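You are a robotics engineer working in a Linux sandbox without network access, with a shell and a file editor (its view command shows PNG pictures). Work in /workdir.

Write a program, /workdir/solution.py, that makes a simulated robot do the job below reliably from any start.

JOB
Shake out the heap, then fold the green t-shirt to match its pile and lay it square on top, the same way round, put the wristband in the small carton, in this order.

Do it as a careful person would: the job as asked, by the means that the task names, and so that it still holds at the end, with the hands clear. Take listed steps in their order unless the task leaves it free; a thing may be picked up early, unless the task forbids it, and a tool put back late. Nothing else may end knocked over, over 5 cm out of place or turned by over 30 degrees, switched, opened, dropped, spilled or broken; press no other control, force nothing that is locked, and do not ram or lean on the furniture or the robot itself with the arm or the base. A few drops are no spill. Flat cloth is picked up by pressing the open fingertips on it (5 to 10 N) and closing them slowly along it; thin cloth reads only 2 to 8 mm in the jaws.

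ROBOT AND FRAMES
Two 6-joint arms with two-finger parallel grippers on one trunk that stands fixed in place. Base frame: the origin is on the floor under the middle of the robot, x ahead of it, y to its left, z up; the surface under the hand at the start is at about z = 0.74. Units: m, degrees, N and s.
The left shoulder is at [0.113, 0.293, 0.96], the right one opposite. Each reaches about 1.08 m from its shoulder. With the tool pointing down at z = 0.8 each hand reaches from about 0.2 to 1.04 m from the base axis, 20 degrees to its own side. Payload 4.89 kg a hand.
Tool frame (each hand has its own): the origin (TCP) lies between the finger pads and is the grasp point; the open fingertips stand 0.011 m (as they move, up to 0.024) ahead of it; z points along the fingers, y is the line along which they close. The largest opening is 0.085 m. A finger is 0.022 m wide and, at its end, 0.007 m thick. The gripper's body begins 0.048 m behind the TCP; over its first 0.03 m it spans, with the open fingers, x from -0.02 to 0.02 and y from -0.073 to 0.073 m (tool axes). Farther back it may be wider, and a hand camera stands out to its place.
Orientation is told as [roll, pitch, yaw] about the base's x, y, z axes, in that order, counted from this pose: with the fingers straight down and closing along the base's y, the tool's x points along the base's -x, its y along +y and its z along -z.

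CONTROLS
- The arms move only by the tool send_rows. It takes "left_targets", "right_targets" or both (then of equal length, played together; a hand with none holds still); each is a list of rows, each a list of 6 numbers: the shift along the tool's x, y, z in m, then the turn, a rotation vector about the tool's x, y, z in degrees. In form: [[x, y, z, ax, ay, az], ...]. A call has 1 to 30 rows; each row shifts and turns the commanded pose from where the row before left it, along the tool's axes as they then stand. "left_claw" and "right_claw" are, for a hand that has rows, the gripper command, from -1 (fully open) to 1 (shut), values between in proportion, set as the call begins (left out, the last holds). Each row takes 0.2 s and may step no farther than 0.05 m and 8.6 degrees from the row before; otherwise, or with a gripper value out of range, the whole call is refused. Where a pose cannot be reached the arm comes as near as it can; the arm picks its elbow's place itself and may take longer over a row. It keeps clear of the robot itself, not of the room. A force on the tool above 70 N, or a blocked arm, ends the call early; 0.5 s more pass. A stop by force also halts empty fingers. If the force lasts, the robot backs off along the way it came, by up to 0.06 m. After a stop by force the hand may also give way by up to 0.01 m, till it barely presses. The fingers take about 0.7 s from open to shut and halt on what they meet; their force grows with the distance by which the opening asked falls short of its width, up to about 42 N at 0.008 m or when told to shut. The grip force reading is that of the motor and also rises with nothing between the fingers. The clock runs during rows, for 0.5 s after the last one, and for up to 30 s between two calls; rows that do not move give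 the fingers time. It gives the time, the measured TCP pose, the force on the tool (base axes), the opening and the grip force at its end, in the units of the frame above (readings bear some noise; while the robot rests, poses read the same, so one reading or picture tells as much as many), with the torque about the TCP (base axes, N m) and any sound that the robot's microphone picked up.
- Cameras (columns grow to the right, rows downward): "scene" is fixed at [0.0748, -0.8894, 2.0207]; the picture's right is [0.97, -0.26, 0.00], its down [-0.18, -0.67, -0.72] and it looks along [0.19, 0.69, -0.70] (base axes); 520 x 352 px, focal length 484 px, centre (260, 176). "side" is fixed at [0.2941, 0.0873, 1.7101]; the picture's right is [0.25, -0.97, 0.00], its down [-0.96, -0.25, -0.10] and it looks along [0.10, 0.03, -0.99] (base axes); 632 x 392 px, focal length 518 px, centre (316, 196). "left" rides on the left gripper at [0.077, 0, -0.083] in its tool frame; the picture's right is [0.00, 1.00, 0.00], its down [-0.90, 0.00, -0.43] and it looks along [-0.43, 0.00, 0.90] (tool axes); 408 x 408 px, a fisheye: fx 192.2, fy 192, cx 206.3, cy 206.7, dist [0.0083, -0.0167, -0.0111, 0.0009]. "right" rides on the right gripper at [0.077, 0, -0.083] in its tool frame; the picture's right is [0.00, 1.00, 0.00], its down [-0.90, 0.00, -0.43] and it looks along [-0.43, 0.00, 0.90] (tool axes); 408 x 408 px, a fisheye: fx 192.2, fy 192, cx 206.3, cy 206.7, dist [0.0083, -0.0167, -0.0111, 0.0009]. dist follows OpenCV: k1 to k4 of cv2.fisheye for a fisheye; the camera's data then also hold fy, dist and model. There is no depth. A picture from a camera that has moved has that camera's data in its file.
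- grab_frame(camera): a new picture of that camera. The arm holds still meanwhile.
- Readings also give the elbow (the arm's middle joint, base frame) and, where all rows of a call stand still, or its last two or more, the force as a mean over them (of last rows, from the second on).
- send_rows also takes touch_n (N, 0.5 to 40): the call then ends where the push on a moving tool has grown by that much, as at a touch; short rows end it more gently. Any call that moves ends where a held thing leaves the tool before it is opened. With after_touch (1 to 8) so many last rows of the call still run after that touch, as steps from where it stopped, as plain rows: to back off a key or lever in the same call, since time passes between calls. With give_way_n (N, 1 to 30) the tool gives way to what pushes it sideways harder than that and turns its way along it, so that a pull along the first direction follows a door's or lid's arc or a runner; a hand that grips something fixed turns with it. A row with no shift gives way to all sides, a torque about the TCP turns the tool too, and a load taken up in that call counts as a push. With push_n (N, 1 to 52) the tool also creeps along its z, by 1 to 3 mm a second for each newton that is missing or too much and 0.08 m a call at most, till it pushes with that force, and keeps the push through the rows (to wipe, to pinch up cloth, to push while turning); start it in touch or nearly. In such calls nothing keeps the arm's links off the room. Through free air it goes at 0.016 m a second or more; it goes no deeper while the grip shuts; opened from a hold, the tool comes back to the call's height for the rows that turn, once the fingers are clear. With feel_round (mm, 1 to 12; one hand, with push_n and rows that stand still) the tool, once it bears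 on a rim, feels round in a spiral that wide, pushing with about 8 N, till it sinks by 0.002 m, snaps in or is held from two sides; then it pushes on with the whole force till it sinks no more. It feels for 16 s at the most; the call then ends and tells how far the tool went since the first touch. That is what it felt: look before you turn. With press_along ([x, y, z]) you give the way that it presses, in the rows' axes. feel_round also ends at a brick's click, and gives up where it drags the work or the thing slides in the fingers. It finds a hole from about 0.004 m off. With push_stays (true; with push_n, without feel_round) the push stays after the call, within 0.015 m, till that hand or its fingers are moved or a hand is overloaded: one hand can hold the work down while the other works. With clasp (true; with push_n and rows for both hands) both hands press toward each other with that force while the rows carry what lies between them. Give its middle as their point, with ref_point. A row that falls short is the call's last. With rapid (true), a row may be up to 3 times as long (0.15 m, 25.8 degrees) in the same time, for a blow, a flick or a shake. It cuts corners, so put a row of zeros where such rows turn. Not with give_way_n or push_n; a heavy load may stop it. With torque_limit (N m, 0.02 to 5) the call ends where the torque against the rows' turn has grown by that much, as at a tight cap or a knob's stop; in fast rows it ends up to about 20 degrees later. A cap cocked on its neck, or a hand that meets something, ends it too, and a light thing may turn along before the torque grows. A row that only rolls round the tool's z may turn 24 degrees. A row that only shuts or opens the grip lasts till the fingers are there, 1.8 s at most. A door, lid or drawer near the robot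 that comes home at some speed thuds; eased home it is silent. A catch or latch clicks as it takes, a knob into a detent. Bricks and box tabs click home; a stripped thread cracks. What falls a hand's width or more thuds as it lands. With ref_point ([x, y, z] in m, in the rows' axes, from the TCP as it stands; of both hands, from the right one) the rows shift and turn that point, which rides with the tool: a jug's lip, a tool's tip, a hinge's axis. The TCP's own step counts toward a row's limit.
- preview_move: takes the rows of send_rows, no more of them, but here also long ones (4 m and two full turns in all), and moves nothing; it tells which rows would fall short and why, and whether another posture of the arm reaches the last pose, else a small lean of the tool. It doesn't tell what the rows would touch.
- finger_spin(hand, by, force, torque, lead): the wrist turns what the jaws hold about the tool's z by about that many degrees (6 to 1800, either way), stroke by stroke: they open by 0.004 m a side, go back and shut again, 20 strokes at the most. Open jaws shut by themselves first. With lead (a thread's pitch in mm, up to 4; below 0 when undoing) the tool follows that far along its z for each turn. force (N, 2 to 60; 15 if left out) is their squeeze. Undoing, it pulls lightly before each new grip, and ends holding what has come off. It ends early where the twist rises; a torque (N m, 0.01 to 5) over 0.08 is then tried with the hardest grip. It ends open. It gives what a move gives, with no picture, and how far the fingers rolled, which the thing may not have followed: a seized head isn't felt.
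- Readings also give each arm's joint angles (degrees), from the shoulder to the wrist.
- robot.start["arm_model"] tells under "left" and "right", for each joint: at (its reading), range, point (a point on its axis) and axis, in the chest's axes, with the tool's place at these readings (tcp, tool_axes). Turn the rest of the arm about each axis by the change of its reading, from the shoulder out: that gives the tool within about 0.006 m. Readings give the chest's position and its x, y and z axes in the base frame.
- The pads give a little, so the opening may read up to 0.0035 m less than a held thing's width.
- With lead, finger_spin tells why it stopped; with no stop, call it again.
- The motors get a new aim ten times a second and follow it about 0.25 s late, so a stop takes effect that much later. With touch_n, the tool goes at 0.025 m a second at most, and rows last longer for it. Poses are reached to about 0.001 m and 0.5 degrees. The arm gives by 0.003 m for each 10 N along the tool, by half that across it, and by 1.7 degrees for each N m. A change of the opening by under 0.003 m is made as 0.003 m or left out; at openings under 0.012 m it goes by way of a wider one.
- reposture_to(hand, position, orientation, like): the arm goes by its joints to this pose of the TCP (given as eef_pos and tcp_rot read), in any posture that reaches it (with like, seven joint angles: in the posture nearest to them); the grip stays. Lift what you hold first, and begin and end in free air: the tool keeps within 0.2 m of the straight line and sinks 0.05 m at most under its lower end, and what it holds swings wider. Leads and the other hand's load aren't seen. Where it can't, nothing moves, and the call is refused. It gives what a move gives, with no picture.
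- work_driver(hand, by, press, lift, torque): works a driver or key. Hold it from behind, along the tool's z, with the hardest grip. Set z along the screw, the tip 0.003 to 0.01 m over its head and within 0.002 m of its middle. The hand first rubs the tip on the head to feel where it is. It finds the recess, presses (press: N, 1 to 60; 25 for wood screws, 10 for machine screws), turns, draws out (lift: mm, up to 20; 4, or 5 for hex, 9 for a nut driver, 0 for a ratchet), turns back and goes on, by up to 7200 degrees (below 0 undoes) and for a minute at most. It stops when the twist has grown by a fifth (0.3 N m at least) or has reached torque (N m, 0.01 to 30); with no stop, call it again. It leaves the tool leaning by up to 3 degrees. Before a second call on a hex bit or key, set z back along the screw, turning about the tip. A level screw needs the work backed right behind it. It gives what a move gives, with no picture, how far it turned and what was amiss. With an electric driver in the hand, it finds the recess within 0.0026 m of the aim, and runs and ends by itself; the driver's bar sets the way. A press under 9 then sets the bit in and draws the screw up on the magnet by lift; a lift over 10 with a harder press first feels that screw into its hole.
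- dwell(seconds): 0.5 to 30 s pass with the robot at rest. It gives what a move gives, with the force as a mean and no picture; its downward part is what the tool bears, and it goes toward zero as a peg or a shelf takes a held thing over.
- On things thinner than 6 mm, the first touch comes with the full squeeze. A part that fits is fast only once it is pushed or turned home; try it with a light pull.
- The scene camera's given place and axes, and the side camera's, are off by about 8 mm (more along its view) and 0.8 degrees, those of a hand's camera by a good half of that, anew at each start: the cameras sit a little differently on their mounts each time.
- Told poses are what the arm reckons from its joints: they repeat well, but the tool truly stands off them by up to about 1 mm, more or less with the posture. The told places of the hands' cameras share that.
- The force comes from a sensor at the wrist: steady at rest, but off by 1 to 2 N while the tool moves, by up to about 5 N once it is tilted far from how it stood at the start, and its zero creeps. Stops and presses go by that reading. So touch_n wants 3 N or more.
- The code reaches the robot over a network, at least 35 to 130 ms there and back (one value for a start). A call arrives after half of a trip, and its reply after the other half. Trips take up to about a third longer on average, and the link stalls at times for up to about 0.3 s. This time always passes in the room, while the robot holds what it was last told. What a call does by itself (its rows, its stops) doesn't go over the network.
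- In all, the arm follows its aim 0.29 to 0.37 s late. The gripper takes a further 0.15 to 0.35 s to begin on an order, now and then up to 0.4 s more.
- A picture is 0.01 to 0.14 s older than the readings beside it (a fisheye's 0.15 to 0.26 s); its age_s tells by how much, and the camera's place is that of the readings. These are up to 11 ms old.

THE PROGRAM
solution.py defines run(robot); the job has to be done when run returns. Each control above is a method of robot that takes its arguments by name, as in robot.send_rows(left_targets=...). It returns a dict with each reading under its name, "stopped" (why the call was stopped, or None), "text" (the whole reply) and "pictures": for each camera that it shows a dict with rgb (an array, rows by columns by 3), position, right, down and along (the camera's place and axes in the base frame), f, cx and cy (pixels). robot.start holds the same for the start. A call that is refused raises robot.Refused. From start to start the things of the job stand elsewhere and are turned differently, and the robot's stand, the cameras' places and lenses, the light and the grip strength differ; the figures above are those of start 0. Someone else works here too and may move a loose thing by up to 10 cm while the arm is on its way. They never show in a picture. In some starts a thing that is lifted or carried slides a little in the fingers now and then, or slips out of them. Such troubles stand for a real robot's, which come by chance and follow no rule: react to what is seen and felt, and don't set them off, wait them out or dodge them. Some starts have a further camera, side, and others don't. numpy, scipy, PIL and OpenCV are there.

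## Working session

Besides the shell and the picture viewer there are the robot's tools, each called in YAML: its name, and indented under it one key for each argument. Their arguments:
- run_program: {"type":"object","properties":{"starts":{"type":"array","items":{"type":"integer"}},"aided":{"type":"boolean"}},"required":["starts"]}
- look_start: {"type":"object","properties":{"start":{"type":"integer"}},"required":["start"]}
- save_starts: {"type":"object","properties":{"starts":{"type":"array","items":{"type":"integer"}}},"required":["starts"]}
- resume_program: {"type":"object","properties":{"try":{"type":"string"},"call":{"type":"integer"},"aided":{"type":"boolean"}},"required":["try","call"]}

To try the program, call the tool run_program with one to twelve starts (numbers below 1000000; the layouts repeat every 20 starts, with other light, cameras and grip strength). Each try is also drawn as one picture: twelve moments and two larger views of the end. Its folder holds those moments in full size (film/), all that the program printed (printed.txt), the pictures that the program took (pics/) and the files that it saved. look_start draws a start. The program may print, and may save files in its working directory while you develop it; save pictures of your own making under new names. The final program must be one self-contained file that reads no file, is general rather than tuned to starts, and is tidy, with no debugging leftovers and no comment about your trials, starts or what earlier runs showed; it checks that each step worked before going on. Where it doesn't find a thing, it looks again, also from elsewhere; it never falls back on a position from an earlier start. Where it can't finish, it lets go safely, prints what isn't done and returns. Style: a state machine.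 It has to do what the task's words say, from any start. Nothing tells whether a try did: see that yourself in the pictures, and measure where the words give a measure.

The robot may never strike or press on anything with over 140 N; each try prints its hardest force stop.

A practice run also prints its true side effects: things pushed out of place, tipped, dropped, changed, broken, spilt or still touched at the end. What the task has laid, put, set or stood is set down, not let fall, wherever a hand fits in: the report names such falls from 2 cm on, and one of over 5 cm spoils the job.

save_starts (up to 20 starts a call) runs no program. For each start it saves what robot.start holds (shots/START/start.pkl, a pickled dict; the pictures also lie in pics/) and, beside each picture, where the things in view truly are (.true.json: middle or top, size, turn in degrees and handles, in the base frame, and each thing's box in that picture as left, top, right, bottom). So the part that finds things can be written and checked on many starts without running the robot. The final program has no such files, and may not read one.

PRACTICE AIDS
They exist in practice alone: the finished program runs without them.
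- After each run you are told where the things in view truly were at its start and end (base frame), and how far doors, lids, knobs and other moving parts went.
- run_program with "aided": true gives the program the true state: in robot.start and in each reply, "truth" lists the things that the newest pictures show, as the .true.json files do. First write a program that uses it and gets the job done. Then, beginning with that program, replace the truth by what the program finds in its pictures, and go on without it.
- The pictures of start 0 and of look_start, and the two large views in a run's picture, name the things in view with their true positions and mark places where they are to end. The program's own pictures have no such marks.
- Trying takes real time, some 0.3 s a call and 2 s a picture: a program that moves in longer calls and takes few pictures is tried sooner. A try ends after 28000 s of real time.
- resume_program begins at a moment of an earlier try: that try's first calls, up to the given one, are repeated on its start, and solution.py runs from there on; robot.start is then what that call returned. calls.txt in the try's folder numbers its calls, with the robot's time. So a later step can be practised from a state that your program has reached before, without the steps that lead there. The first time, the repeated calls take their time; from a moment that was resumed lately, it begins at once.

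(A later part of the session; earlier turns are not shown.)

View /workdir/tmp/mp.png

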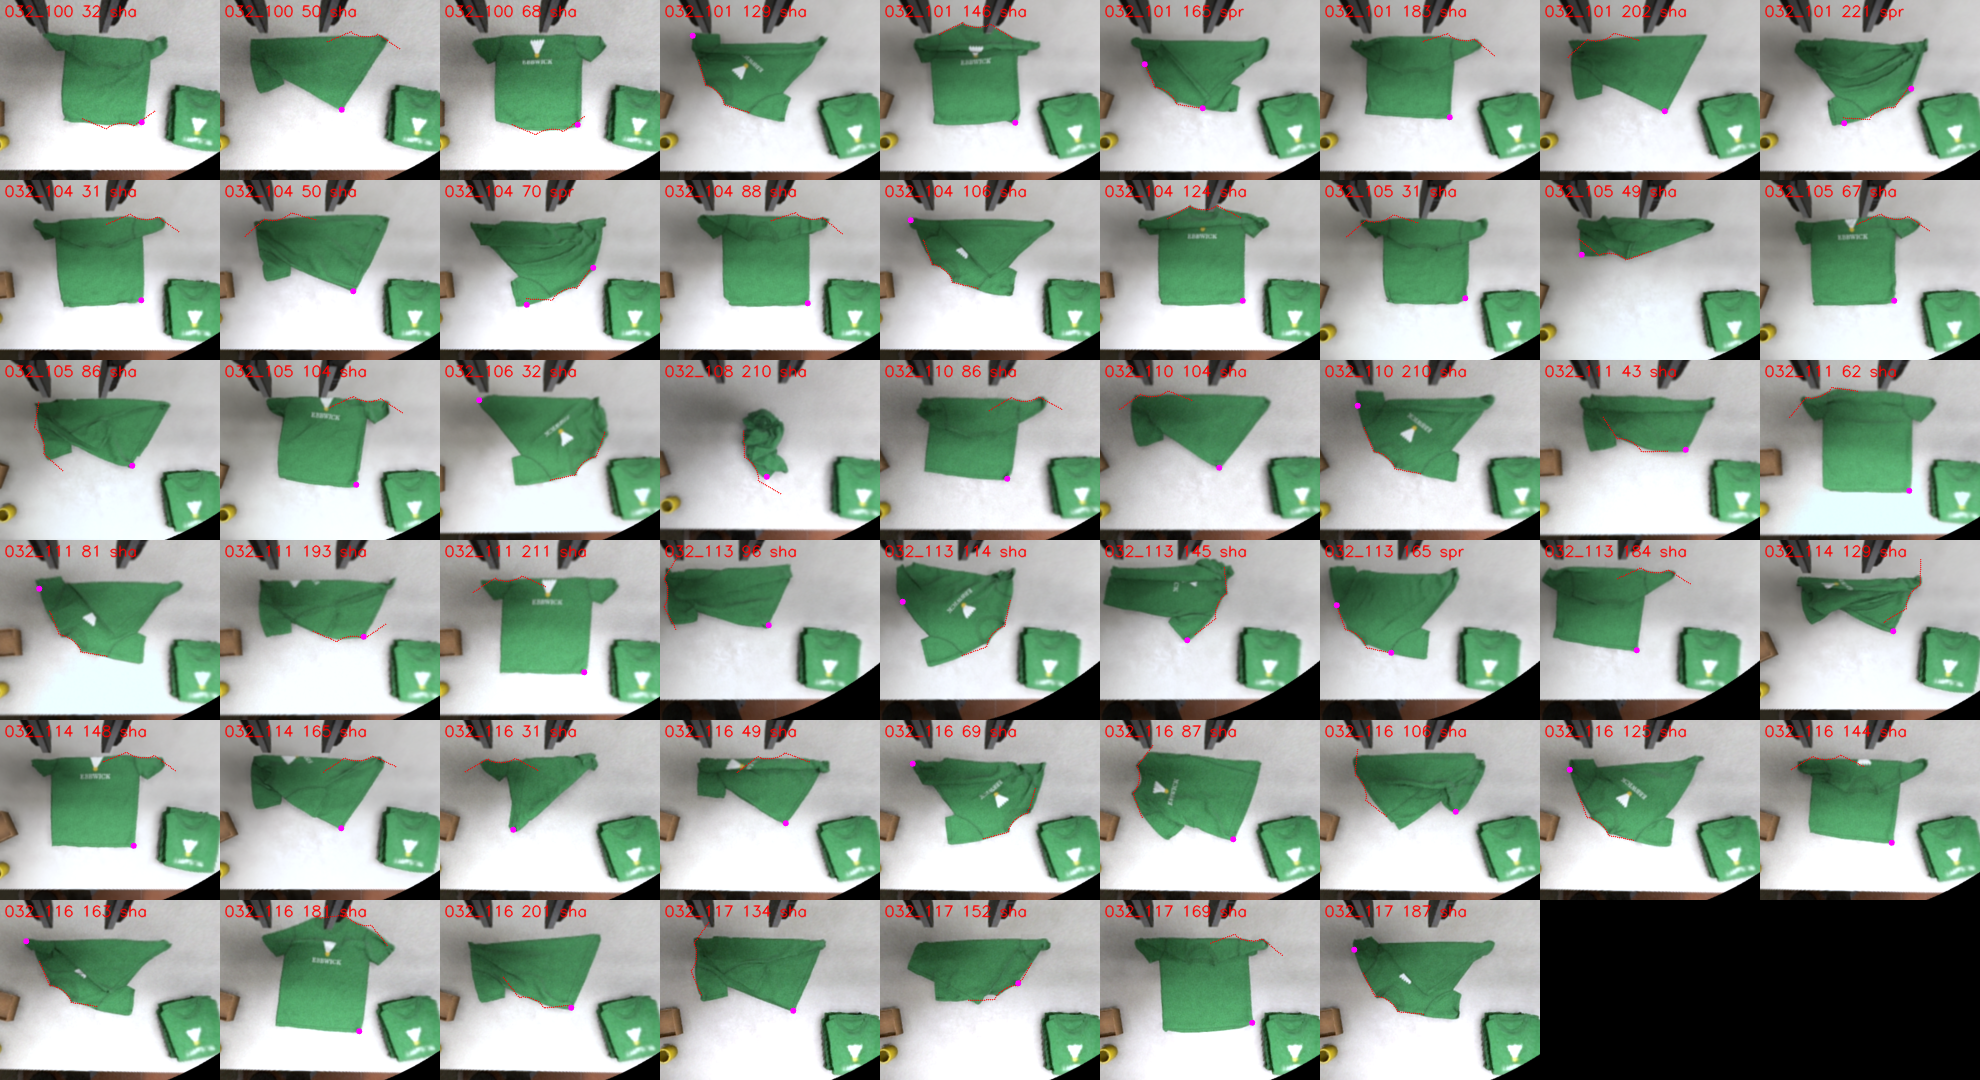

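```bash
cd /workdir && (python tmp/t14.py 2>&1 | tail -15; python tmp/dry2.py 2>&1 | tail -15); cp -r src tmp/src_033
```

```text
[np.float64(0.04)] (40, 3, [0.56, 0.01, 1.15]) 0.18 -0.04 (0.35, -0.429) 3 0 ok ["hands ('left', 'right') 45", "hands ('right', 'left') 45", 'lean 25']
[np.float64(0.04)] (40, 3, [0.56, 0.01, 1.15]) 0.18 -0.04 (0.363, -0.447) 7 0 ok ["hands ('left', 'right') 45", "hands ('right', 'left') 45", 'lean 25']
[np.float64(0.04)] (40, 3, [0.56, 0.01, 1.15]) 0.23 -0.045 (0.41, -0.46) 7 0 ok ["hands ('left', 'right') 45", "hands ('right', 'left') 45", 'lean 10']
[np.float64(0.04)] (40, 3, [0.56, 0.01, 1.15]) 0.18 -0.04 (0.365, -0.44) -5 0 ok ["hands ('left', 'right') 45", "hands ('right', 'left') 45", 'lean 20']
[np.float64(0.04)] (40, 3, [0.56, 0.01, 1.15]) 0.18 -0.04 (0.365, -0.44) 10 0 ok ["hands ('left', 'right') 45", "hands ('right', 'left') 45", 'lean 25']
[np.float64(0.04)] (40, 3, [0.56, 0.04, 1.15]) 0.23 -0.01 (0.44, -0.42) 26 0 ok ["hands ('left', 'right') 45", "hands ('right', 'left') 45", 'lean 5']
[np.float64(0.04)] (40, 3, [0.56, 0.01, 1.15]) 0.23 -0.04 (0.445, -0.455) -8 0 ok ["hands ('left', 'right') 45", "hands ('right', 'left') 45", 'lean 5']
[np.float64(0.04)] (35, 7, [0.36, 0.02, 0.78]) 0.285 -0.04 (0.475, -0.46) 0 0 ok ["hands ('left', 'right') 45", "hands ('right', 'left') 45", 'lean 5']
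[np.float64(0.04)] (34, 7, [0.36, 0.12, 0.78]) 0.285 0.055 (0.475, -0.35) 0 0 ok ["hands ('left', 'right') 45", "hands ('right', 'left') 45", 'lean 5']
[np.float64(0.029)] (11, 3, [0.44, 0.0, 0.83]) 0.285 0.055 (0.475, -0.35) 0 5 ok ["hands ('left', 'right') 45", "hands ('right', 'left') 45", 'lean 5']
[np.float64(0.022)] (23, 3, [0.74, -0.09, 0.82]) 0.285 -0.04 (0.475, -0.46) 0 -5 ok ["hands ('left', 'right') 45", "hands ('right', 'left') 45", 'lean 5']
(0.314, 0.281) (0.472, 0.359) ok [2. 4. 0.]
(0.317, 0.339) (0.454, 0.364) ok [2. 5. 0.]
(0.22, 0.29) (0.432, 0.293) ok [13. 15.  2.]
(0.26, 0.4) (0.37, 0.36) ok [ 2. 20.  0.]
(0.38, 0.408) (0.533, 0.443) ok [0. 0. 0.]
(0.32, 0.43) (0.5, 0.45) ok [-0. 10. -0.]
(0.36, 0.24) (0.38, 0.34) ok [  0.   0. -90.]
(0.44, 0.32) (0.65, 0.33) ok [ 0.  0. -0.]
(0.3, 0.2) (0.335, 0.3) ok [ 0.  0. 45.]
```

run_program:
  starts: [120,122,123,125,127,129,132,133,135,137,138,139]
  aided: true

```text
start 120: the program ran to its end; ended at 228 s after 128 calls; force stops 0; side effects: none; picture: runs/033_start120/film.png
truly, at the start (base frame, m): green t-shirt middle [0.455, -0.018, 0.777], its own corners (two of the hem, then the upper outer ends) [[0.443, 0.05, 0.742], [0.473, 0.005, 0.742], [0.465, -0.129, 0.741], [0.392, -0.004, 0.745]], the middle of its top edge [0.448, -0.052, 0.797], 16% lying open; wristband middle [0.353, 0.311, 0.765], turned -90.0 degrees; band carton top [0.466, 0.366, 0.744], turned -90.0 degrees; small carton middle [0.466, 0.366, 0.765], turned -90.0 degrees
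truly, at the end (base frame, m): green t-shirt middle [0.434, -0.457, 0.797], its own corners (two of the hem, then the upper outer ends) [[0.537, -0.412, 0.784], [0.512, -0.519, 0.791], [0.489, -0.436, 0.8], [0.484, -0.499, 0.814]], the middle of its top edge [0.557, -0.496, 0.783], 28% lying open; wristband middle [0.461, 0.37, 0.769], turned -89.0 degrees; band carton top [0.466, 0.366, 0.744], turned -90.0 degrees; folded green t-shirt middle [0.445, -0.455, 0.771], turned -98.0 degrees; folded green t-shirt middle [0.455, -0.459, 0.75], turned -101.0 degrees
Done.

start 122: the program ran to its end; ended at 329 s after 174 calls; force stops 0; side effects: none; picture: runs/033_start122/film.png
truly, at the start (base frame, m): green t-shirt middle [0.505, -0.018, 0.777], its own corners (two of the hem, then the upper outer ends) [[0.493, 0.05, 0.742], [0.523, 0.005, 0.742], [0.515, -0.129, 0.741], [0.442, -0.004, 0.745]], the middle of its top edge [0.498, -0.052, 0.797], 16% lying open; wristband middle [0.443, 0.319, 0.765], turned -102.0 degrees; band carton top [0.557, 0.323, 0.744], turned -104.0 degrees; small carton middle [0.557, 0.323, 0.765], turned -104.0 degrees
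truly, at the end (base frame, m): green t-shirt middle [0.464, -0.457, 0.796], its own corners (two of the hem, then the upper outer ends) [[0.527, -0.383, 0.79], [0.542, -0.499, 0.784], [0.509, -0.455, 0.787], [0.534, -0.474, 0.796]], the middle of its top edge [0.605, -0.449, 0.769], 29% lying open; wristband middle [0.554, 0.322, 0.769], turned -118.0 degrees; band carton top [0.557, 0.323, 0.744], turned -104.0 degrees; folded green t-shirt middle [0.474, -0.447, 0.771], turned -81.0 degrees; folded green t-shirt middle [0.486, -0.435, 0.75], turned -83.0 degrees
Done.

start 123: the program ran to its end; ended at 404 s after 207 calls; force stops 0; side effects: none; picture: runs/033_start123/film.png
truly, at the start (base frame, m): green t-shirt middle [0.475, -0.042, 0.777], its own corners (two of the hem, then the upper outer ends) [[0.487, -0.11, 0.742], [0.457, -0.065, 0.742], [0.465, 0.069, 0.741], [0.538, -0.056, 0.745]], the middle of its top edge [0.482, -0.008, 0.797], 16% lying open; wristband middle [0.331, 0.339, 0.765], turned -94.0 degrees; band carton top [0.493, 0.296, 0.744], turned -70.0 degrees; small carton middle [0.493, 0.296, 0.765], turned -70.0 degrees
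truly, at the end (base frame, m): green t-shirt middle [0.386, -0.433, 0.796], its own corners (two of the hem, then the upper outer ends) [[0.462, -0.402, 0.789], [0.465, -0.505, 0.783], [0.417, -0.432, 0.789], [0.416, -0.42, 0.809]], the middle of its top edge [0.517, -0.428, 0.777], 29% lying open; wristband middle [0.488, 0.295, 0.769], turned -74.0 degrees; band carton top [0.493, 0.296, 0.744], turned -70.0 degrees; folded green t-shirt middle [0.392, -0.433, 0.771], turned -90.0 degrees; folded green t-shirt middle [0.401, -0.43, 0.75], turned -93.0 degrees
shake: stopped in row 3 (right hand): the held thing left the tool; the commanded pose is now the measured one
Done.

start 125: the program ran to its end; ended at 192 s after 114 calls; force stops 0; side effects: none; picture: runs/033_start125/film.png
truly, at the start (base frame, m): green t-shirt middle [0.405, -0.018, 0.777], its own corners (two of the hem, then the upper outer ends) [[0.393, 0.05, 0.742], [0.423, 0.006, 0.742], [0.415, -0.129, 0.741], [0.342, -0.004, 0.745]], the middle of its top edge [0.398, -0.052, 0.797], 16% lying open; wristband middle [0.314, 0.281, 0.765], turned -94.0 degrees; band carton top [0.472, 0.359, 0.744], turned -110.0 degrees; small carton middle [0.472, 0.359, 0.765], turned -110.0 degrees
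truly, at the end (base frame, m): green t-shirt middle [0.364, -0.452, 0.796], its own corners (two of the hem, then the upper outer ends) [[0.467, -0.371, 0.785], [0.435, -0.483, 0.803], [0.395, -0.481, 0.787], [0.414, -0.48, 0.805]], the middle of its top edge [0.49, -0.451, 0.776], 27% lying open; wristband middle [0.459, 0.353, 0.769], turned -117.0 degrees; band carton top [0.472, 0.359, 0.744], turned -110.0 degrees; folded green t-shirt middle [0.363, -0.446, 0.771], turned -83.0 degrees; folded green t-shirt middle [0.375, -0.437, 0.75], turned -86.0 degrees
Done.

start 127: the program ran to its end; ended at 277 s after 159 calls; force stops 0; side effects: none; picture: runs/033_start127/film.png
truly, at the start (base frame, m): green t-shirt middle [0.474, -0.02, 0.775], its own corners (two of the hem, then the upper outer ends) [[0.393, -0.015, 0.742], [0.469, 0.003, 0.741], [0.491, -0.118, 0.741], [0.413, 0.053, 0.743]], the middle of its top edge [0.565, -0.073, 0.741], 17% lying open; wristband middle [0.341, 0.287, 0.765], turned -93.0 degrees; band carton top [0.465, 0.31, 0.744], turned -95.0 degrees; small carton middle [0.465, 0.31, 0.765], turned -95.0 degrees
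truly, at the end (base frame, m): green t-shirt middle [0.42, -0.432, 0.795], its own corners (two of the hem, then the upper outer ends) [[0.467, -0.377, 0.793], [0.519, -0.442, 0.795], [0.44, -0.393, 0.797], [0.452, -0.385, 0.804]], the middle of its top edge [0.557, -0.402, 0.783], 30% lying open; wristband middle [0.458, 0.31, 0.769], turned -125.0 degrees; band carton top [0.465, 0.31, 0.744], turned -95.0 degrees; folded green t-shirt middle [0.436, -0.425, 0.771], turned -64.0 degrees; folded green t-shirt middle [0.443, -0.417, 0.75], turned -67.0 degrees
put_band: stopped in row 4 (left hand): the held thing left the tool; the commanded pose is now the measured one
Done.

start 129: the program ran to its end; ended at 290 s after 159 calls; force stops 0; side effects: none; picture: runs/033_start129/film.png
truly, at the start (base frame, m): green t-shirt middle [0.474, -0.02, 0.775], its own corners (two of the hem, then the upper outer ends) [[0.393, -0.015, 0.742], [0.469, 0.003, 0.741], [0.491, -0.118, 0.741], [0.413, 0.053, 0.743]], the middle of its top edge [0.565, -0.073, 0.741], 17% lying open; wristband middle [0.358, 0.327, 0.765], turned -85.0 degrees; band carton top [0.456, 0.303, 0.744], turned -86.0 degrees; small carton middle [0.456, 0.303, 0.765], turned -86.0 degrees
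truly, at the end (base frame, m): green t-shirt middle [0.415, -0.442, 0.796], its own corners (two of the hem, then the upper outer ends) [[0.49, -0.428, 0.784], [0.491, -0.506, 0.783], [0.457, -0.473, 0.793], [0.485, -0.45, 0.794]], the middle of its top edge [0.54, -0.493, 0.779], 29% lying open; wristband middle [0.438, 0.303, 0.769], turned -96.0 degrees; band carton top [0.456, 0.303, 0.744], turned -86.0 degrees; folded green t-shirt middle [0.427, -0.437, 0.771], turned -102.0 degrees; folded green t-shirt middle [0.436, -0.44, 0.75], turned -105.0 degrees
take_band: a finger came down on something
Done.

start 132: the program ran to its end; ended at 262 s after 157 calls; force stops 0; side effects: band carton broken; band carton was pushed out of place; wristband is still touched; band carton is still touched; picture: runs/033_start132/film.png
truly, at the start (base frame, m): green t-shirt middle [0.475, -0.042, 0.777], its own corners (two of the hem, then the upper outer ends) [[0.487, -0.11, 0.742], [0.457, -0.065, 0.742], [0.465, 0.069, 0.741], [0.538, -0.056, 0.745]], the middle of its top edge [0.482, -0.008, 0.797], 16% lying open; wristband middle [0.349, 0.336, 0.765], turned -121.0 degrees; band carton top [0.512, 0.328, 0.744], turned -77.0 degrees; small carton middle [0.512, 0.328, 0.765], turned -77.0 degrees
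truly, at the end (base frame, m): green t-shirt middle [0.385, -0.447, 0.799], its own corners (two of the hem, then the upper outer ends) [[0.48, -0.396, 0.783], [0.472, -0.474, 0.796], [0.394, -0.444, 0.786], [0.418, -0.475, 0.822]], the middle of its top edge [0.518, -0.453, 0.783], 24% lying open; wristband middle [0.862, 0.46, 0.944], turned -38.0 degrees; small carton middle [0.882, 0.532, 0.929], turned 0.0 degrees; folded green t-shirt middle [0.411, -0.44, 0.771], turned -88.0 degrees; folded green t-shirt middle [0.421, -0.435, 0.75], turned -90.0 degrees
put_band: stopped in row 5 (left hand): the held thing left the tool; the commanded pose is now the measured one
put_band: the carton is not in view
take_band: the left arm would meet the room at [0.75 0.36 1.01]
take_band: the left arm would meet the room at [0.74 0.41 1.01]
take_band: the left arm would meet the room at [0.77 0.39 1.02]
take_band: the left arm would meet the room at [0.75 0.36 1.01]
take_band: the left arm would meet the room at [0.74 0.41 1.01]
take_band: the left arm would meet the room at [0.77 0.39 1.02]
Not done: putting the wristband in the carton

start 133: the program ran to its end; ended at 227 s after 135 calls; force stops 0; side effects: none; picture: runs/033_start133/film.png
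truly, at the start (base frame, m): green t-shirt middle [0.505, 0.082, 0.777], its own corners (two of the hem, then the upper outer ends) [[0.493, 0.15, 0.742], [0.523, 0.105, 0.742], [0.515, -0.029, 0.741], [0.442, 0.096, 0.745]], the middle of its top edge [0.498, 0.048, 0.797], 16% lying open; wristband middle [0.38, 0.408, 0.765], turned -78.0 degrees; band carton top [0.533, 0.443, 0.744], turned -75.0 degrees; small carton middle [0.533, 0.443, 0.765], turned -75.0 degrees
truly, at the end (base frame, m): green t-shirt middle [0.437, -0.331, 0.796], its own corners (two of the hem, then the upper outer ends) [[0.535, -0.296, 0.785], [0.508, -0.362, 0.798], [0.475, -0.304, 0.797], [0.487, -0.383, 0.81]], the middle of its top edge [0.569, -0.343, 0.783], 28% lying open; wristband middle [0.518, 0.438, 0.769], turned -59.0 degrees; band carton top [0.533, 0.443, 0.744], turned -75.0 degrees; folded green t-shirt middle [0.447, -0.336, 0.771], turned -94.0 degrees; folded green t-shirt middle [0.456, -0.336, 0.75], turned -96.0 degrees
Done.

start 135: the program ran to its end; ended at 231 s after 128 calls; force stops 0; side effects: none; picture: runs/033_start135/film.png
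truly, at the start (base frame, m): green t-shirt middle [0.424, -0.02, 0.775], its own corners (two of the hem, then the upper outer ends) [[0.343, -0.015, 0.742], [0.419, 0.003, 0.741], [0.441, -0.118, 0.741], [0.363, 0.053, 0.743]], the middle of its top edge [0.515, -0.073, 0.741], 17% lying open; wristband middle [0.335, 0.302, 0.765], turned -119.0 degrees; band carton top [0.47, 0.353, 0.744], turned -71.0 degrees; small carton middle [0.47, 0.353, 0.765], turned -71.0 degrees
truly, at the end (base frame, m): green t-shirt middle [0.357, -0.432, 0.796], its own corners (two of the hem, then the upper outer ends) [[0.447, -0.384, 0.797], [0.42, -0.487, 0.795], [0.413, -0.435, 0.786], [0.387, -0.386, 0.791]], the middle of its top edge [0.486, -0.468, 0.779], 29% lying open; wristband middle [0.463, 0.351, 0.769], turned -99.0 degrees; band carton top [0.47, 0.352, 0.744], turned -71.0 degrees; folded green t-shirt middle [0.364, -0.432, 0.771], turned -95.0 degrees; folded green t-shirt middle [0.374, -0.434, 0.75], turned -98.0 degrees
Done.

start 137: the program ran to its end; ended at 478 s after 237 calls; force stops 0; side effects: none; picture: runs/033_start137/film.png
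truly, at the start (base frame, m): green t-shirt middle [0.406, -0.04, 0.775], its own corners (two of the hem, then the upper outer ends) [[0.487, -0.045, 0.742], [0.411, -0.063, 0.741], [0.389, 0.058, 0.741], [0.467, -0.113, 0.743]], the middle of its top edge [0.315, 0.013, 0.741], 17% lying open; wristband middle [0.319, 0.274, 0.765], turned -84.0 degrees; band carton top [0.432, 0.293, 0.744], turned -81.0 degrees; small carton middle [0.432, 0.293, 0.765], turned -81.0 degrees
truly, at the end (base frame, m): green t-shirt middle [0.361, -0.432, 0.795], its own corners (two of the hem, then the upper outer ends) [[0.452, -0.368, 0.787], [0.416, -0.459, 0.789], [0.438, -0.46, 0.782], [0.398, -0.415, 0.788]], the middle of its top edge [0.494, -0.426, 0.754], 29% lying open; wristband middle [0.319, 0.274, 0.765], turned -84.0 degrees; band carton top [0.432, 0.293, 0.744], turned -81.0 degrees; folded green t-shirt middle [0.35, -0.429, 0.771], turned -87.0 degrees
Not done: laying it on its pile; putting the wristband in the carton

start 138: the program ran to its end; ended at 345 s after 196 calls; force stops 0; side effects: none; picture: runs/033_start138/film.png
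truly, at the start (base frame, m): green t-shirt middle [0.455, -0.018, 0.777], its own corners (two of the hem, then the upper outer ends) [[0.443, 0.05, 0.742], [0.473, 0.005, 0.742], [0.465, -0.129, 0.741], [0.392, -0.004, 0.745]], the middle of its top edge [0.448, -0.052, 0.797], 16% lying open; wristband middle [0.335, 0.325, 0.765], turned -90.0 degrees; band carton top [0.461, 0.324, 0.744], turned -105.0 degrees; small carton middle [0.461, 0.324, 0.765], turned -105.0 degrees
truly, at the end (base frame, m): green t-shirt middle [0.422, -0.43, 0.797], its own corners (two of the hem, then the upper outer ends) [[0.512, -0.391, 0.786], [0.512, -0.481, 0.783], [0.447, -0.462, 0.801], [0.475, -0.47, 0.812]], the middle of its top edge [0.549, -0.429, 0.772], 28% lying open; wristband middle [0.446, 0.324, 0.769], turned -102.0 degrees; band carton top [0.46, 0.323, 0.744], turned -105.0 degrees; folded green t-shirt middle [0.422, -0.423, 0.771], turned -86.0 degrees; folded green t-shirt middle [0.432, -0.416, 0.75], turned -89.0 degrees
take_band: it slipped out of the fingers
Done.

start 139: the program ran to its end; ended at 259 s after 141 calls; force stops 0; side effects: none; picture: runs/033_start139/film.png
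truly, at the start (base frame, m): green t-shirt middle [0.474, -0.02, 0.775], its own corners (two of the hem, then the upper outer ends) [[0.393, -0.015, 0.742], [0.469, 0.003, 0.741], [0.491, -0.118, 0.741], [0.413, 0.053, 0.743]], the middle of its top edge [0.565, -0.073, 0.741], 17% lying open; wristband middle [0.317, 0.274, 0.765], turned -70.0 degrees; band carton top [0.472, 0.297, 0.744], turned -125.0 degrees; small carton middle [0.472, 0.297, 0.765], turned -125.0 degrees
truly, at the end (base frame, m): green t-shirt middle [0.426, -0.461, 0.796], its own corners (two of the hem, then the upper outer ends) [[0.498, -0.435, 0.792], [0.492, -0.523, 0.8], [0.468, -0.461, 0.786], [0.495, -0.437, 0.793]], the middle of its top edge [0.558, -0.488, 0.773], 29% lying open; wristband middle [0.463, 0.296, 0.769], turned -106.0 degrees; band carton top [0.472, 0.297, 0.744], turned -125.0 degrees; folded green t-shirt middle [0.431, -0.462, 0.771], turned -95.0 degrees; folded green t-shirt middle [0.44, -0.464, 0.75], turned -98.0 degrees
Done.
```

```bash
cd /workdir; for d in runs/033_*; do echo "#### $d"; grep -E '^(==|SETBACK)' $d/log.txt | awk '{if($1=="=="){printf "%s(%d) ", substr($2,1,6), $4}else{printf "[%s] ", $0}}'; echo; grep -E '^(strip|package|sticks|beyond|TRUE|lean|moved|flat)' $d/log.txt; done
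```

```text
#### runs/033_start120
survey(0) assess(15) shake(15) pull_a(32) assess(51) shake(51) pull_a(67) assess(86) spread(86) assess(111) fold_s(111) fold_s(128) fold_h(148) stack(169) inspec(196) take_b(196) put_ba(211) 
flat? 1 [0.169 0.165 0.166 0.166 0.161 0.167] -0.005 [1.3  1.18]
moved [0.001 0.004] -0.1 crease 0.113 [2, 5, 3, 2, 2, -1, -1, 0, 0, 3, 3, 2, 2, 3, 3, 4, 4, 3, 1, 2]
moved [ 0.006 -0.004] -0.2 crease 0.113 [-8, -8, -9, -9, -10, -11, -10, -11, -11, -12, -11, -10, -9, -9, -10, -9, -10, -11, -13, -12]
strip [ 0.53  -0.037] 0.5 [0.224 0.47 ] 0.882
package [ 0.422 -0.036] 2.2 [0.221 0.23 ] 0.924
sticks [0.004 0.001 0.004 0.004]
lean 5
beyond l f r n [-0.008  0.004  0.006  0.002] sticks [0.003 0.007 0.005 0.003] print 934 [-0.008 -0.032]
TRUE pile [0.445, -0.455, 0.771] -8.0 centre [-4, -11] corners [[-97, -120], [-99, 113], [85, 115], [103, -106]] neck [-25, 117] z 0.797 0.821 0.783 own [[55, 85], [-54, 75], [25, 41], [-38, 45]]
#### runs/033_start122
survey(0) assess(14) shake(14) pull_a(31) assess(52) shake(52) pull_a(69) assess(90) spread(90) assess(117) spread(117) assess(148) shake(148) pull_a(166) assess(185) spread(185) assess(215) fold_s(215) fold_s(232) fold_h(252) stack(268) inspec(297) take_b(297) put_ba(312) 
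flat? -21 [0.163 0.167 0.164 0.164 0.168 0.158] -0.02 [0.31 0.95]
flat? 0 [0.172 0.17  0.17  0.168 0.167 0.169] -0.017 [0.41 1.01]
flat? 1 [0.168 0.162 0.165 0.163 0.164 0.172] -0.013 [1.3  1.05]
moved [0.001 0.002] 0.6 crease 0.113 [-6, -5, -6, -9, -11, -12, -12, -12, -13, -13, -13, -12, -12, -10, -8, -5, -5, -5, -4, -4]
moved [ 0.008 -0.005] -0.7 crease 0.113 [-5, -4, -3, -4, -5, -6, -7, -7, -4, -3, -2, -1, 0, 0, -1, 0, -1, -1, -1, 0]
strip [ 0.599 -0.072] 0.3 [0.212 0.466] 0.921
package [ 0.485 -0.073] 1.8 [0.215 0.245] 0.92
sticks [0.003 0.002 0.005 0.006]
lean 5
beyond l f r n [-0.006  0.016  0.008  0.007] sticks [0.004 0.008 0.004 0.002] print 906 [-0.003 -0.016]
TRUE pile [0.474, -0.447, 0.771] 9.0 centre [-8, -11] corners [[92, -109], [-99, -125], [-111, 114], [78, 125]] neck [-22, 129] z 0.796 0.824 0.769 own [[55, 62], [-62, 59], [-13, 33], [-36, 55]]
#### runs/033_start123
survey(0) assess(13) shake(13) [SETBACK stopped in row 3 (right hand): the held thing left the tool; the commanded pose is now the measured one] assess(27) shake(27) pull_a(44) assess(66) shake(66) pull_a(84) assess(105) shake(105) pull_a(122) assess(141) shake(141) pull_a(159) assess(180) shake(180) pull_a(202) assess(223) spread(223) assess(254) spread(254) assess(283) fold_s(283) fold_s(303) fold_h(321) stack(340) inspec(368) take_b(368) put_ba(384) 
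flat? 1 [0.166 0.162 0.16  0.158 0.15  0.156] -0.003 [1.2  0.74]
flat? -5 [0.164 0.168 0.164 0.166 0.161 0.155] -0.004 [0.65 1.23]
moved [ 0.001 -0.   ] 0.2 crease 0.111 [5, 5, 5, 1, 0, 0, -1, 2, 3, 2, 2, 3, 3, 2, 1, 1, 1, 1, 1, 1]
moved [ 0.003 -0.005] 0.7 crease 0.111 [-6, -5, -4, -4, -3, -4, -3, -1, 0, -1, 1, 3, 5, 5, 4, 4, 4, 2, 1, 0]
strip [ 0.525 -0.052] -4.9 [0.22  0.478] 0.911
package [ 0.413 -0.031] -4.6 [0.218 0.242] 0.921
sticks [0.003 0.002 0.001 0.01 ]
lean 10
beyond l f r n [ 0.008  0.006 -0.    -0.001] sticks [0.01  0.005 0.004 0.003] print 987 [ 0.003 -0.017]
TRUE pile [0.392, -0.433, 0.771] 0.0 centre [0, -6] corners [[99, -115], [-110, -109], [-86, 127], [108, 105]] neck [5, 125] z 0.796 0.819 0.777 own [[31, 70], [-72, 73], [1, 25], [13, 24]]
#### runs/033_start125
survey(0) assess(15) shake(15) pull_a(30) assess(50) spread(50) assess(78) fold_s(78) fold_s(95) fold_h(116) stack(134) inspec(160) take_b(160) put_ba(175) 
flat? 4 [0.17  0.172 0.169 0.17  0.167 0.171] 0.012 [1.28 0.73]
moved [0.005 0.001] 0.8 crease 0.116 [-4, -7, -8, -11, -12, -14, -14, -15, -14, -14, -13, -14, -13, -13, -13, -13, -13, -12, -12, -12]
moved [ 0.005 -0.003] -1.8 crease 0.116 [0, 0, -1, -2, -3, -3, -4, -4, -4, -4, -5, -5, -5, -5, -4, -5, -6, -6, -8, -9]
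strip [ 0.544 -0.065] 3.3 [0.227 0.492] 0.848
package [ 0.428 -0.067] 0.1 [0.222 0.239] 0.912
sticks [0.006 0.002 0.004 0.003]
lean 20
beyond l f r n [-0.008  0.008  0.006 -0.006] sticks [0.007 0.006 0.007 0.002] print 969 [-0.005 -0.022]
TRUE pile [0.363, -0.446, 0.771] 7.0 centre [-6, 0] corners [[98, -90], [-90, -118], [-110, 115], [78, 128]] neck [-20, 125] z 0.796 0.819 0.776 own [[62, 112], [-45, 67], [-39, 27], [-40, 46]]
#### runs/033_start127
survey(0) assess(15) shake(15) pull_a(32) assess(52) shake(52) assess(73) shake(73) pull_a(90) assess(113) spread(113) assess(141) fold_s(141) fold_s(161) fold_h(177) stack(195) inspec(224) take_b(224) put_ba(239) [SETBACK stopped in row 4 (left hand): the held thing left the tool; the commanded pose is now the measured one] take_b(247) put_ba(260) 
flat? -7 [0.164 0.17  0.166 0.166 0.167 0.167] -0.007 [1.09 1.37]
moved [ 0.001 -0.001] 0.7 crease 0.114 [7, 5, 1, -2, -5, -6, -7, -8, -8, -8, -7, -6, -6, -5, -6, -6, -7, -7, -7, -6]
moved [ 0.004 -0.007] 0.1 crease 0.114 [-8, -6, -5, -4, -4, -3, -3, -1, 0, 0, 1, 2, 2, 3, 3, 4, 4, 5, 5, 5]
strip [ 0.537 -0.041] -7.8 [0.227 0.484] 0.877
package [ 0.417 -0.026] -7.4 [0.225 0.238] 0.939
sticks [0.006 0.001 0.002 0.006]
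lean 10
beyond l f r n [-0.006  0.013  0.006  0.009] sticks [0.004 0.009 0.006 0.001] print 932 [-0.002 -0.03 ]
TRUE pile [0.436, -0.425, 0.771] 26.0 centre [1, -17] corners [[107, -119], [-92, -125], [-93, 115], [88, 124]] neck [-32, 119] z 0.795 0.819 0.783 own [[30, 49], [-52, 67], [27, 18], [29, 32]]
#### runs/033_start129
survey(0) assess(16) shake(16) pull_a(34) assess(55) shake(55) assess(79) shake(79) pull_a(97) assess(121) spread(121) assess(150) fold_s(150) fold_s(171) fold_h(193) stack(211) inspec(239) take_b(239) [SETBACK a finger came down on something] take_b(254) put_ba(271) 
flat? -4 [0.172 0.173 0.171 0.171 0.171 0.172] 0.011 [1.53 1.49]
moved [0.001 0.001] 0.4 crease 0.114 [6, 8, 6, 5, 3, 1, -1, -2, -1, -2, -2, -2, -4, -2, 1, 3, 5, 7, 8, 8]
moved [ 0.006 -0.007] -0.5 crease 0.114 [-5, -4, -4, -3, -2, -2, -3, -2, -3, -3, -3, -3, -2, -1, -1, 1, 3, 2, 3, 2]
strip [ 0.536 -0.056] -4.7 [0.229 0.499] 0.892
package [ 0.421 -0.048] -5.3 [0.22  0.238] 0.938
sticks [0.002 0.001 0.002 0.005]
lean 5
beyond l f r n [-0.008  0.014  0.009  0.004] sticks [0.005 0.011 0.007 0.002] print 1030 [-0.009 -0.027]
TRUE pile [0.427, -0.437, 0.771] -12.0 centre [-7, -11] corners [[-93, -126], [-119, 103], [71, 119], [100, -110]] neck [-31, 122] z 0.796 0.825 0.779 own [[22, 60], [-54, 77], [-29, 37], [-1, 59]]
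#### runs/033_start132
survey(0) assess(15) shake(15) pull_a(39) assess(57) shake(57) pull_a(74) assess(95) spread(95) assess(121) fold_s(121) fold_s(138) fold_h(155) stack(173) inspec(199) take_b(199) put_ba(217) [SETBACK stopped in row 5 (left hand): the held thing left the tool; the commanded pose is now the measured one] take_b(223) put_ba(244) [SETBACK the carton is not in view] take_b(262) [SETBACK the left arm would meet the room at [0.75 0.36 1.01]] take_b(262) [SETBACK the left arm would meet the room at [0.74 0.41 1.01]] take_b(262) [SETBACK the left arm would meet the room at [0.77 0.39 1.02]] take_b(262) [SETBACK the left arm would meet the room at [0.75 0.36 1.01]] take_b(262) [SETBACK the left arm would meet the room at [0.74 0.41 1.01]] take_b(262) [SETBACK the left arm would meet the room at [0.77 0.39 1.02]] take_b(262) 
flat? -2 [0.173 0.174 0.172 0.17  0.164 0.172] 0.01 [1.49 0.85]
moved [0.001 0.003] 0.7 crease 0.114 [-3, 0, 1, -2, -3, -4, -5, -5, -6, -7, -6, -5, -1, 0, 1, 0, 1, 0, 1, 1]
moved [ 0.005 -0.004] -0.1 crease 0.114 [-7, -7, -5, -4, -4, -4, -3, -2, -1, -1, -1, 0, 0, 0, 0, 0, 3, 1, 1, 2]
strip [ 0.531 -0.044] -1.8 [0.22  0.493] 0.917
package [ 0.414 -0.042] -0.0 [0.212 0.237] 0.953
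sticks [0.002 0.002 0.    0.007]
lean 10
beyond l f r n [-0.008 -0.006 -0.004  0.011] sticks [0.006 0.004 0.004 0.004] print 619 [-0.002 -0.031]
TRUE pile [0.411, -0.44, 0.771] 2.0 centre [-6, -26] corners [[90, -119], [-98, -119], [-76, 114], [79, 86]] neck [-17, 106] z 0.799 0.832 0.783 own [[42, 70], [-36, 60], [-3, -17], [-35, 6]]
#### runs/033_start133
survey(0) assess(14) shake(14) pull_a(31) assess(51) shake(51) pull_a(67) assess(88) spread(88) assess(115) fold_s(115) fold_s(133) fold_h(151) stack(168) inspec(193) take_b(193) put_ba(210) 
flat? 2 [0.179 0.172 0.175 0.172 0.169 0.18 ] 0.02 [1.6  1.35]
moved [0.001 0.002] 0.5 crease 0.112 [-2, -1, -3, -3, -3, -4, -6, -6, -5, -5, -4, -3, -4, -4, -3, -3, -3, -2, -1, -2]
moved [ 0.005 -0.005] -0.0 crease 0.112 [5, 3, 2, 2, 1, 1, 1, 0, 0, 0, 2, 3, 3, 4, 4, 4, 5, 3, 5, 7]
strip [0.561 0.045] 2.5 [0.23  0.492] 0.89
package [0.456 0.05 ] 2.8 [0.216 0.233] 0.92
sticks [0.006 0.001 0.006 0.004]
lean 5
beyond l f r n [ 0.002  0.01  -0.008  0.003] sticks [0.006 0.006 0.001 0.003] print 990 [ 0.012 -0.03 ]
TRUE pile [0.447, -0.336, 0.771] -4.0 centre [4, -10] corners [[-91, -116], [-91, 112], [103, 115], [106, -105]] neck [2, 122] z 0.796 0.817 0.783 own [[46, 85], [-22, 63], [34, 26], [-44, 43]]
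#### runs/033_start135
survey(0) assess(14) shake(14) pull_a(34) assess(51) shake(51) pull_a(67) assess(87) spread(87) assess(115) fold_s(115) fold_s(134) fold_h(153) stack(170) inspec(198) take_b(198) put_ba(213) 
flat? 0 [0.168 0.17  0.17  0.172 0.174 0.17 ] 0.008 [0.61 1.25]
moved [0.004 0.005] -0.1 crease 0.114 [3, -3, -3, -5, -6, -8, -8, -8, -7, -6, -5, -5, -4, -1, -1, 0, 1, 1, 0, 1]
moved [ 0.004 -0.003] -0.6 crease 0.114 [-6, -4, -3, -3, -2, -2, -1, -1, 0, 0, 1, 1, 2, 2, 3, 3, 3, 2, 2, 1]
strip [ 0.538 -0.024] -0.9 [0.223 0.483] 0.91
package [ 0.426 -0.024] -0.0 [0.222 0.241] 0.909
sticks [0.008 0.    0.002 0.01 ]
lean 15
beyond l f r n [-0.007  0.009  0.005  0.   ] sticks [0.005 0.007 0.005 0.001] print 1016 [-0.011 -0.021]
TRUE pile [0.364, -0.432, 0.771] -5.0 centre [-1, -7] corners [[-89, -121], [-105, 114], [85, 120], [99, -106]] neck [-25, 125] z 0.796 0.82 0.779 own [[55, 79], [-50, 61], [1, 49], [48, 19]]
#### runs/033_start137
survey(0) assess(15) shake(15) assess(37) shake(37) pull_a(57) assess(76) shake(76) pull_a(95) assess(113) shake(113) pull_a(131) assess(153) spread(153) assess(180) fold_s(180) fold_s(198) fold_h(219) stack(237) inspec(265) unstac(265) assess(291) shake(291) pull_a(308) assess(327) shake(327) pull_a(345) assess(363) spread(363) assess(390) fold_s(390) fold_s(412) fold_h(430) stack(449) inspec(477) unstac(477) 
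flat? -3 [0.172 0.169 0.171 0.169 0.166 0.168] 0.006 [1.28 1.22]
moved [ 0.002 -0.   ] 0.7 crease 0.111 [4, 5, 4, 4, 3, 1, 3, 4, 4, 4, 4, 5, 5, 4, 6, 7, 6, 6, 7, 7]
moved [ 0.005 -0.007] 0.1 crease 0.111 [-4, -4, -5, -6, -6, -6, -6, -4, -4, -4, -4, -2, -2, -2, -2, -2, -2, -4, -4, -1]
strip [ 0.531 -0.064] -2.0 [0.221 0.484] 0.91
package [ 0.426 -0.059] -1.0 [0.21  0.228] 0.927
sticks [0.003 0.001 0.003 0.007]
lean 20
beyond l f r n [-0.002  0.015  0.    -0.012] sticks [0.006 0.005 0.004 0.004] print 985 [ 0.001 -0.005]
TRUE pile [0.35, -0.429, 0.771] 3.0 centre [-5, 10] corners [[103, -89], [-92, -97], [-111, 120], [93, 135]] neck [-11, 130] z 0.796 0.824 0.768 own [[33, 107], [-58, 94], [-43, 51], [18, 66]]
flat? 4 [0.165 0.17  0.17  0.169 0.166 0.169] 0.004 [1.06 1.24]
moved [ 0.001 -0.   ] 0.4 crease 0.111 [4, 8, 7, 6, 4, 2, 0, -3, -3, -1, 0, 0, 1, 2, 4, 5, 7, 7, 7, 7]
moved [0.005 0.003] -2.0 crease 0.111 [-1, -2, -2, -4, -4, -5, -5, -4, -5, -5, -6, -4, -3, -1, -2, 0, 1, 1, 1, 1]
strip [ 0.532 -0.056] 2.1 [0.226 0.486] 0.882
package [ 0.425 -0.062] 5.2 [0.208 0.239] 0.922
sticks [0.003 0.001 0.001 0.011]
lean 25
beyond l f r n [ 0.     0.028 -0.    -0.013] sticks [0.006 0.009 0.002 0.003] print 993 [-0.009 -0.003]
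TRUE pile [0.35, -0.429, 0.771] 3.0 centre [-4, 11] corners [[96, -88], [-101, -97], [-84, 146], [91, 133]] neck [-5, 144] z 0.795 0.82 0.754 own [[56, 105], [-33, 64], [-36, 86], [11, 49]]
#### runs/033_start138
survey(0) assess(14) shake(14) pull_a(32) assess(54) shake(54) pull_a(72) assess(92) spread(92) assess(122) spread(122) assess(149) shake(149) pull_a(165) assess(185) spread(185) assess(212) fold_s(212) fold_s(229) fold_h(245) stack(262) inspec(291) take_b(291) [SETBACK it slipped out of the fingers] take_b(311) put_ba(327) 
flat? 4 [0.165 0.183 0.188 0.172 0.043 0.161] -0.025 [0.39 1.72]
flat? 8 [0.161 0.182 0.177 0.178 0.13  0.175] -0.018 [0.64 1.73]
flat? 0 [0.176 0.172 0.171 0.171 0.168 0.173] 0.014 [1.59 0.83]
moved [ 0.003 -0.001] 0.8 crease 0.112 [-9, -9, -8, -9, -10, -11, -11, -12, -12, -12, -12, -11, -11, -10, -10, -10, -9, -7, -5, -5]
moved [ 0.004 -0.005] -0.1 crease 0.112 [12, 13, 12, 11, 10, 9, 8, 11, 12, 11, 10, 11, 12, 11, 9, 7, 8, 8, 8, 9]
strip [ 0.527 -0.081] 1.2 [0.228 0.495] 0.892
package [ 0.42  -0.081] 0.9 [0.213 0.234] 0.932
sticks [0.001 0.001 0.003 0.008]
lean 5
beyond l f r n [-0.008  0.015  0.006 -0.004] sticks [0.005 0.008 0.009 0.002] print 884 [ 0.007 -0.015]
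TRUE pile [0.422, -0.423, 0.771] 4.0 centre [-7, 0] corners [[101, -93], [-92, -116], [-120, 99], [70, 135]] neck [-15, 126] z 0.797 0.823 0.772 own [[26, 92], [-64, 86], [-41, 22], [-51, 50]]
#### runs/033_start139
survey(0) assess(14) shake(14) pull_a(32) assess(52) shake(52) assess(76) shake(76) pull_a(93) assess(113) spread(113) assess(141) fold_s(141) fold_s(158) fold_h(179) stack(196) inspec(227) take_b(227) put_ba(241) 
flat? -5 [0.172 0.171 0.172 0.169 0.168 0.168] 0.005 [0.83 1.45]
moved [0.001 0.004] 0.1 crease 0.114 [-12, -12, -12, -14, -15, -15, -16, -15, -15, -15, -15, -14, -14, -13, -13, -14, -12, -9, -7, -7]
moved [ 0.005 -0.005] -0.7 crease 0.114 [5, 6, 6, 5, 5, 5, 3, 4, 3, 4, 4, 5, 5, 6, 7, 8, 9, 8, 8, 7]
strip [ 0.528 -0.096] -5.3 [0.222 0.489] 0.89
package [ 0.418 -0.082] -4.9 [0.215 0.235] 0.928
sticks [0.005 0.002 0.002 0.003]
lean 5
beyond l f r n [-0.003  0.014  0.003  0.002] sticks [0.004 0.008 0.005 0.004] print 937 [ 0.008 -0.026]
TRUE pile [0.431, -0.462, 0.771] -5.0 centre [1, -5] corners [[-89, -113], [-113, 104], [94, 123], [100, -105]] neck [-15, 129] z 0.796 0.823 0.773 own [[33, 64], [-55, 66], [4, 37], [30, 62]]
```

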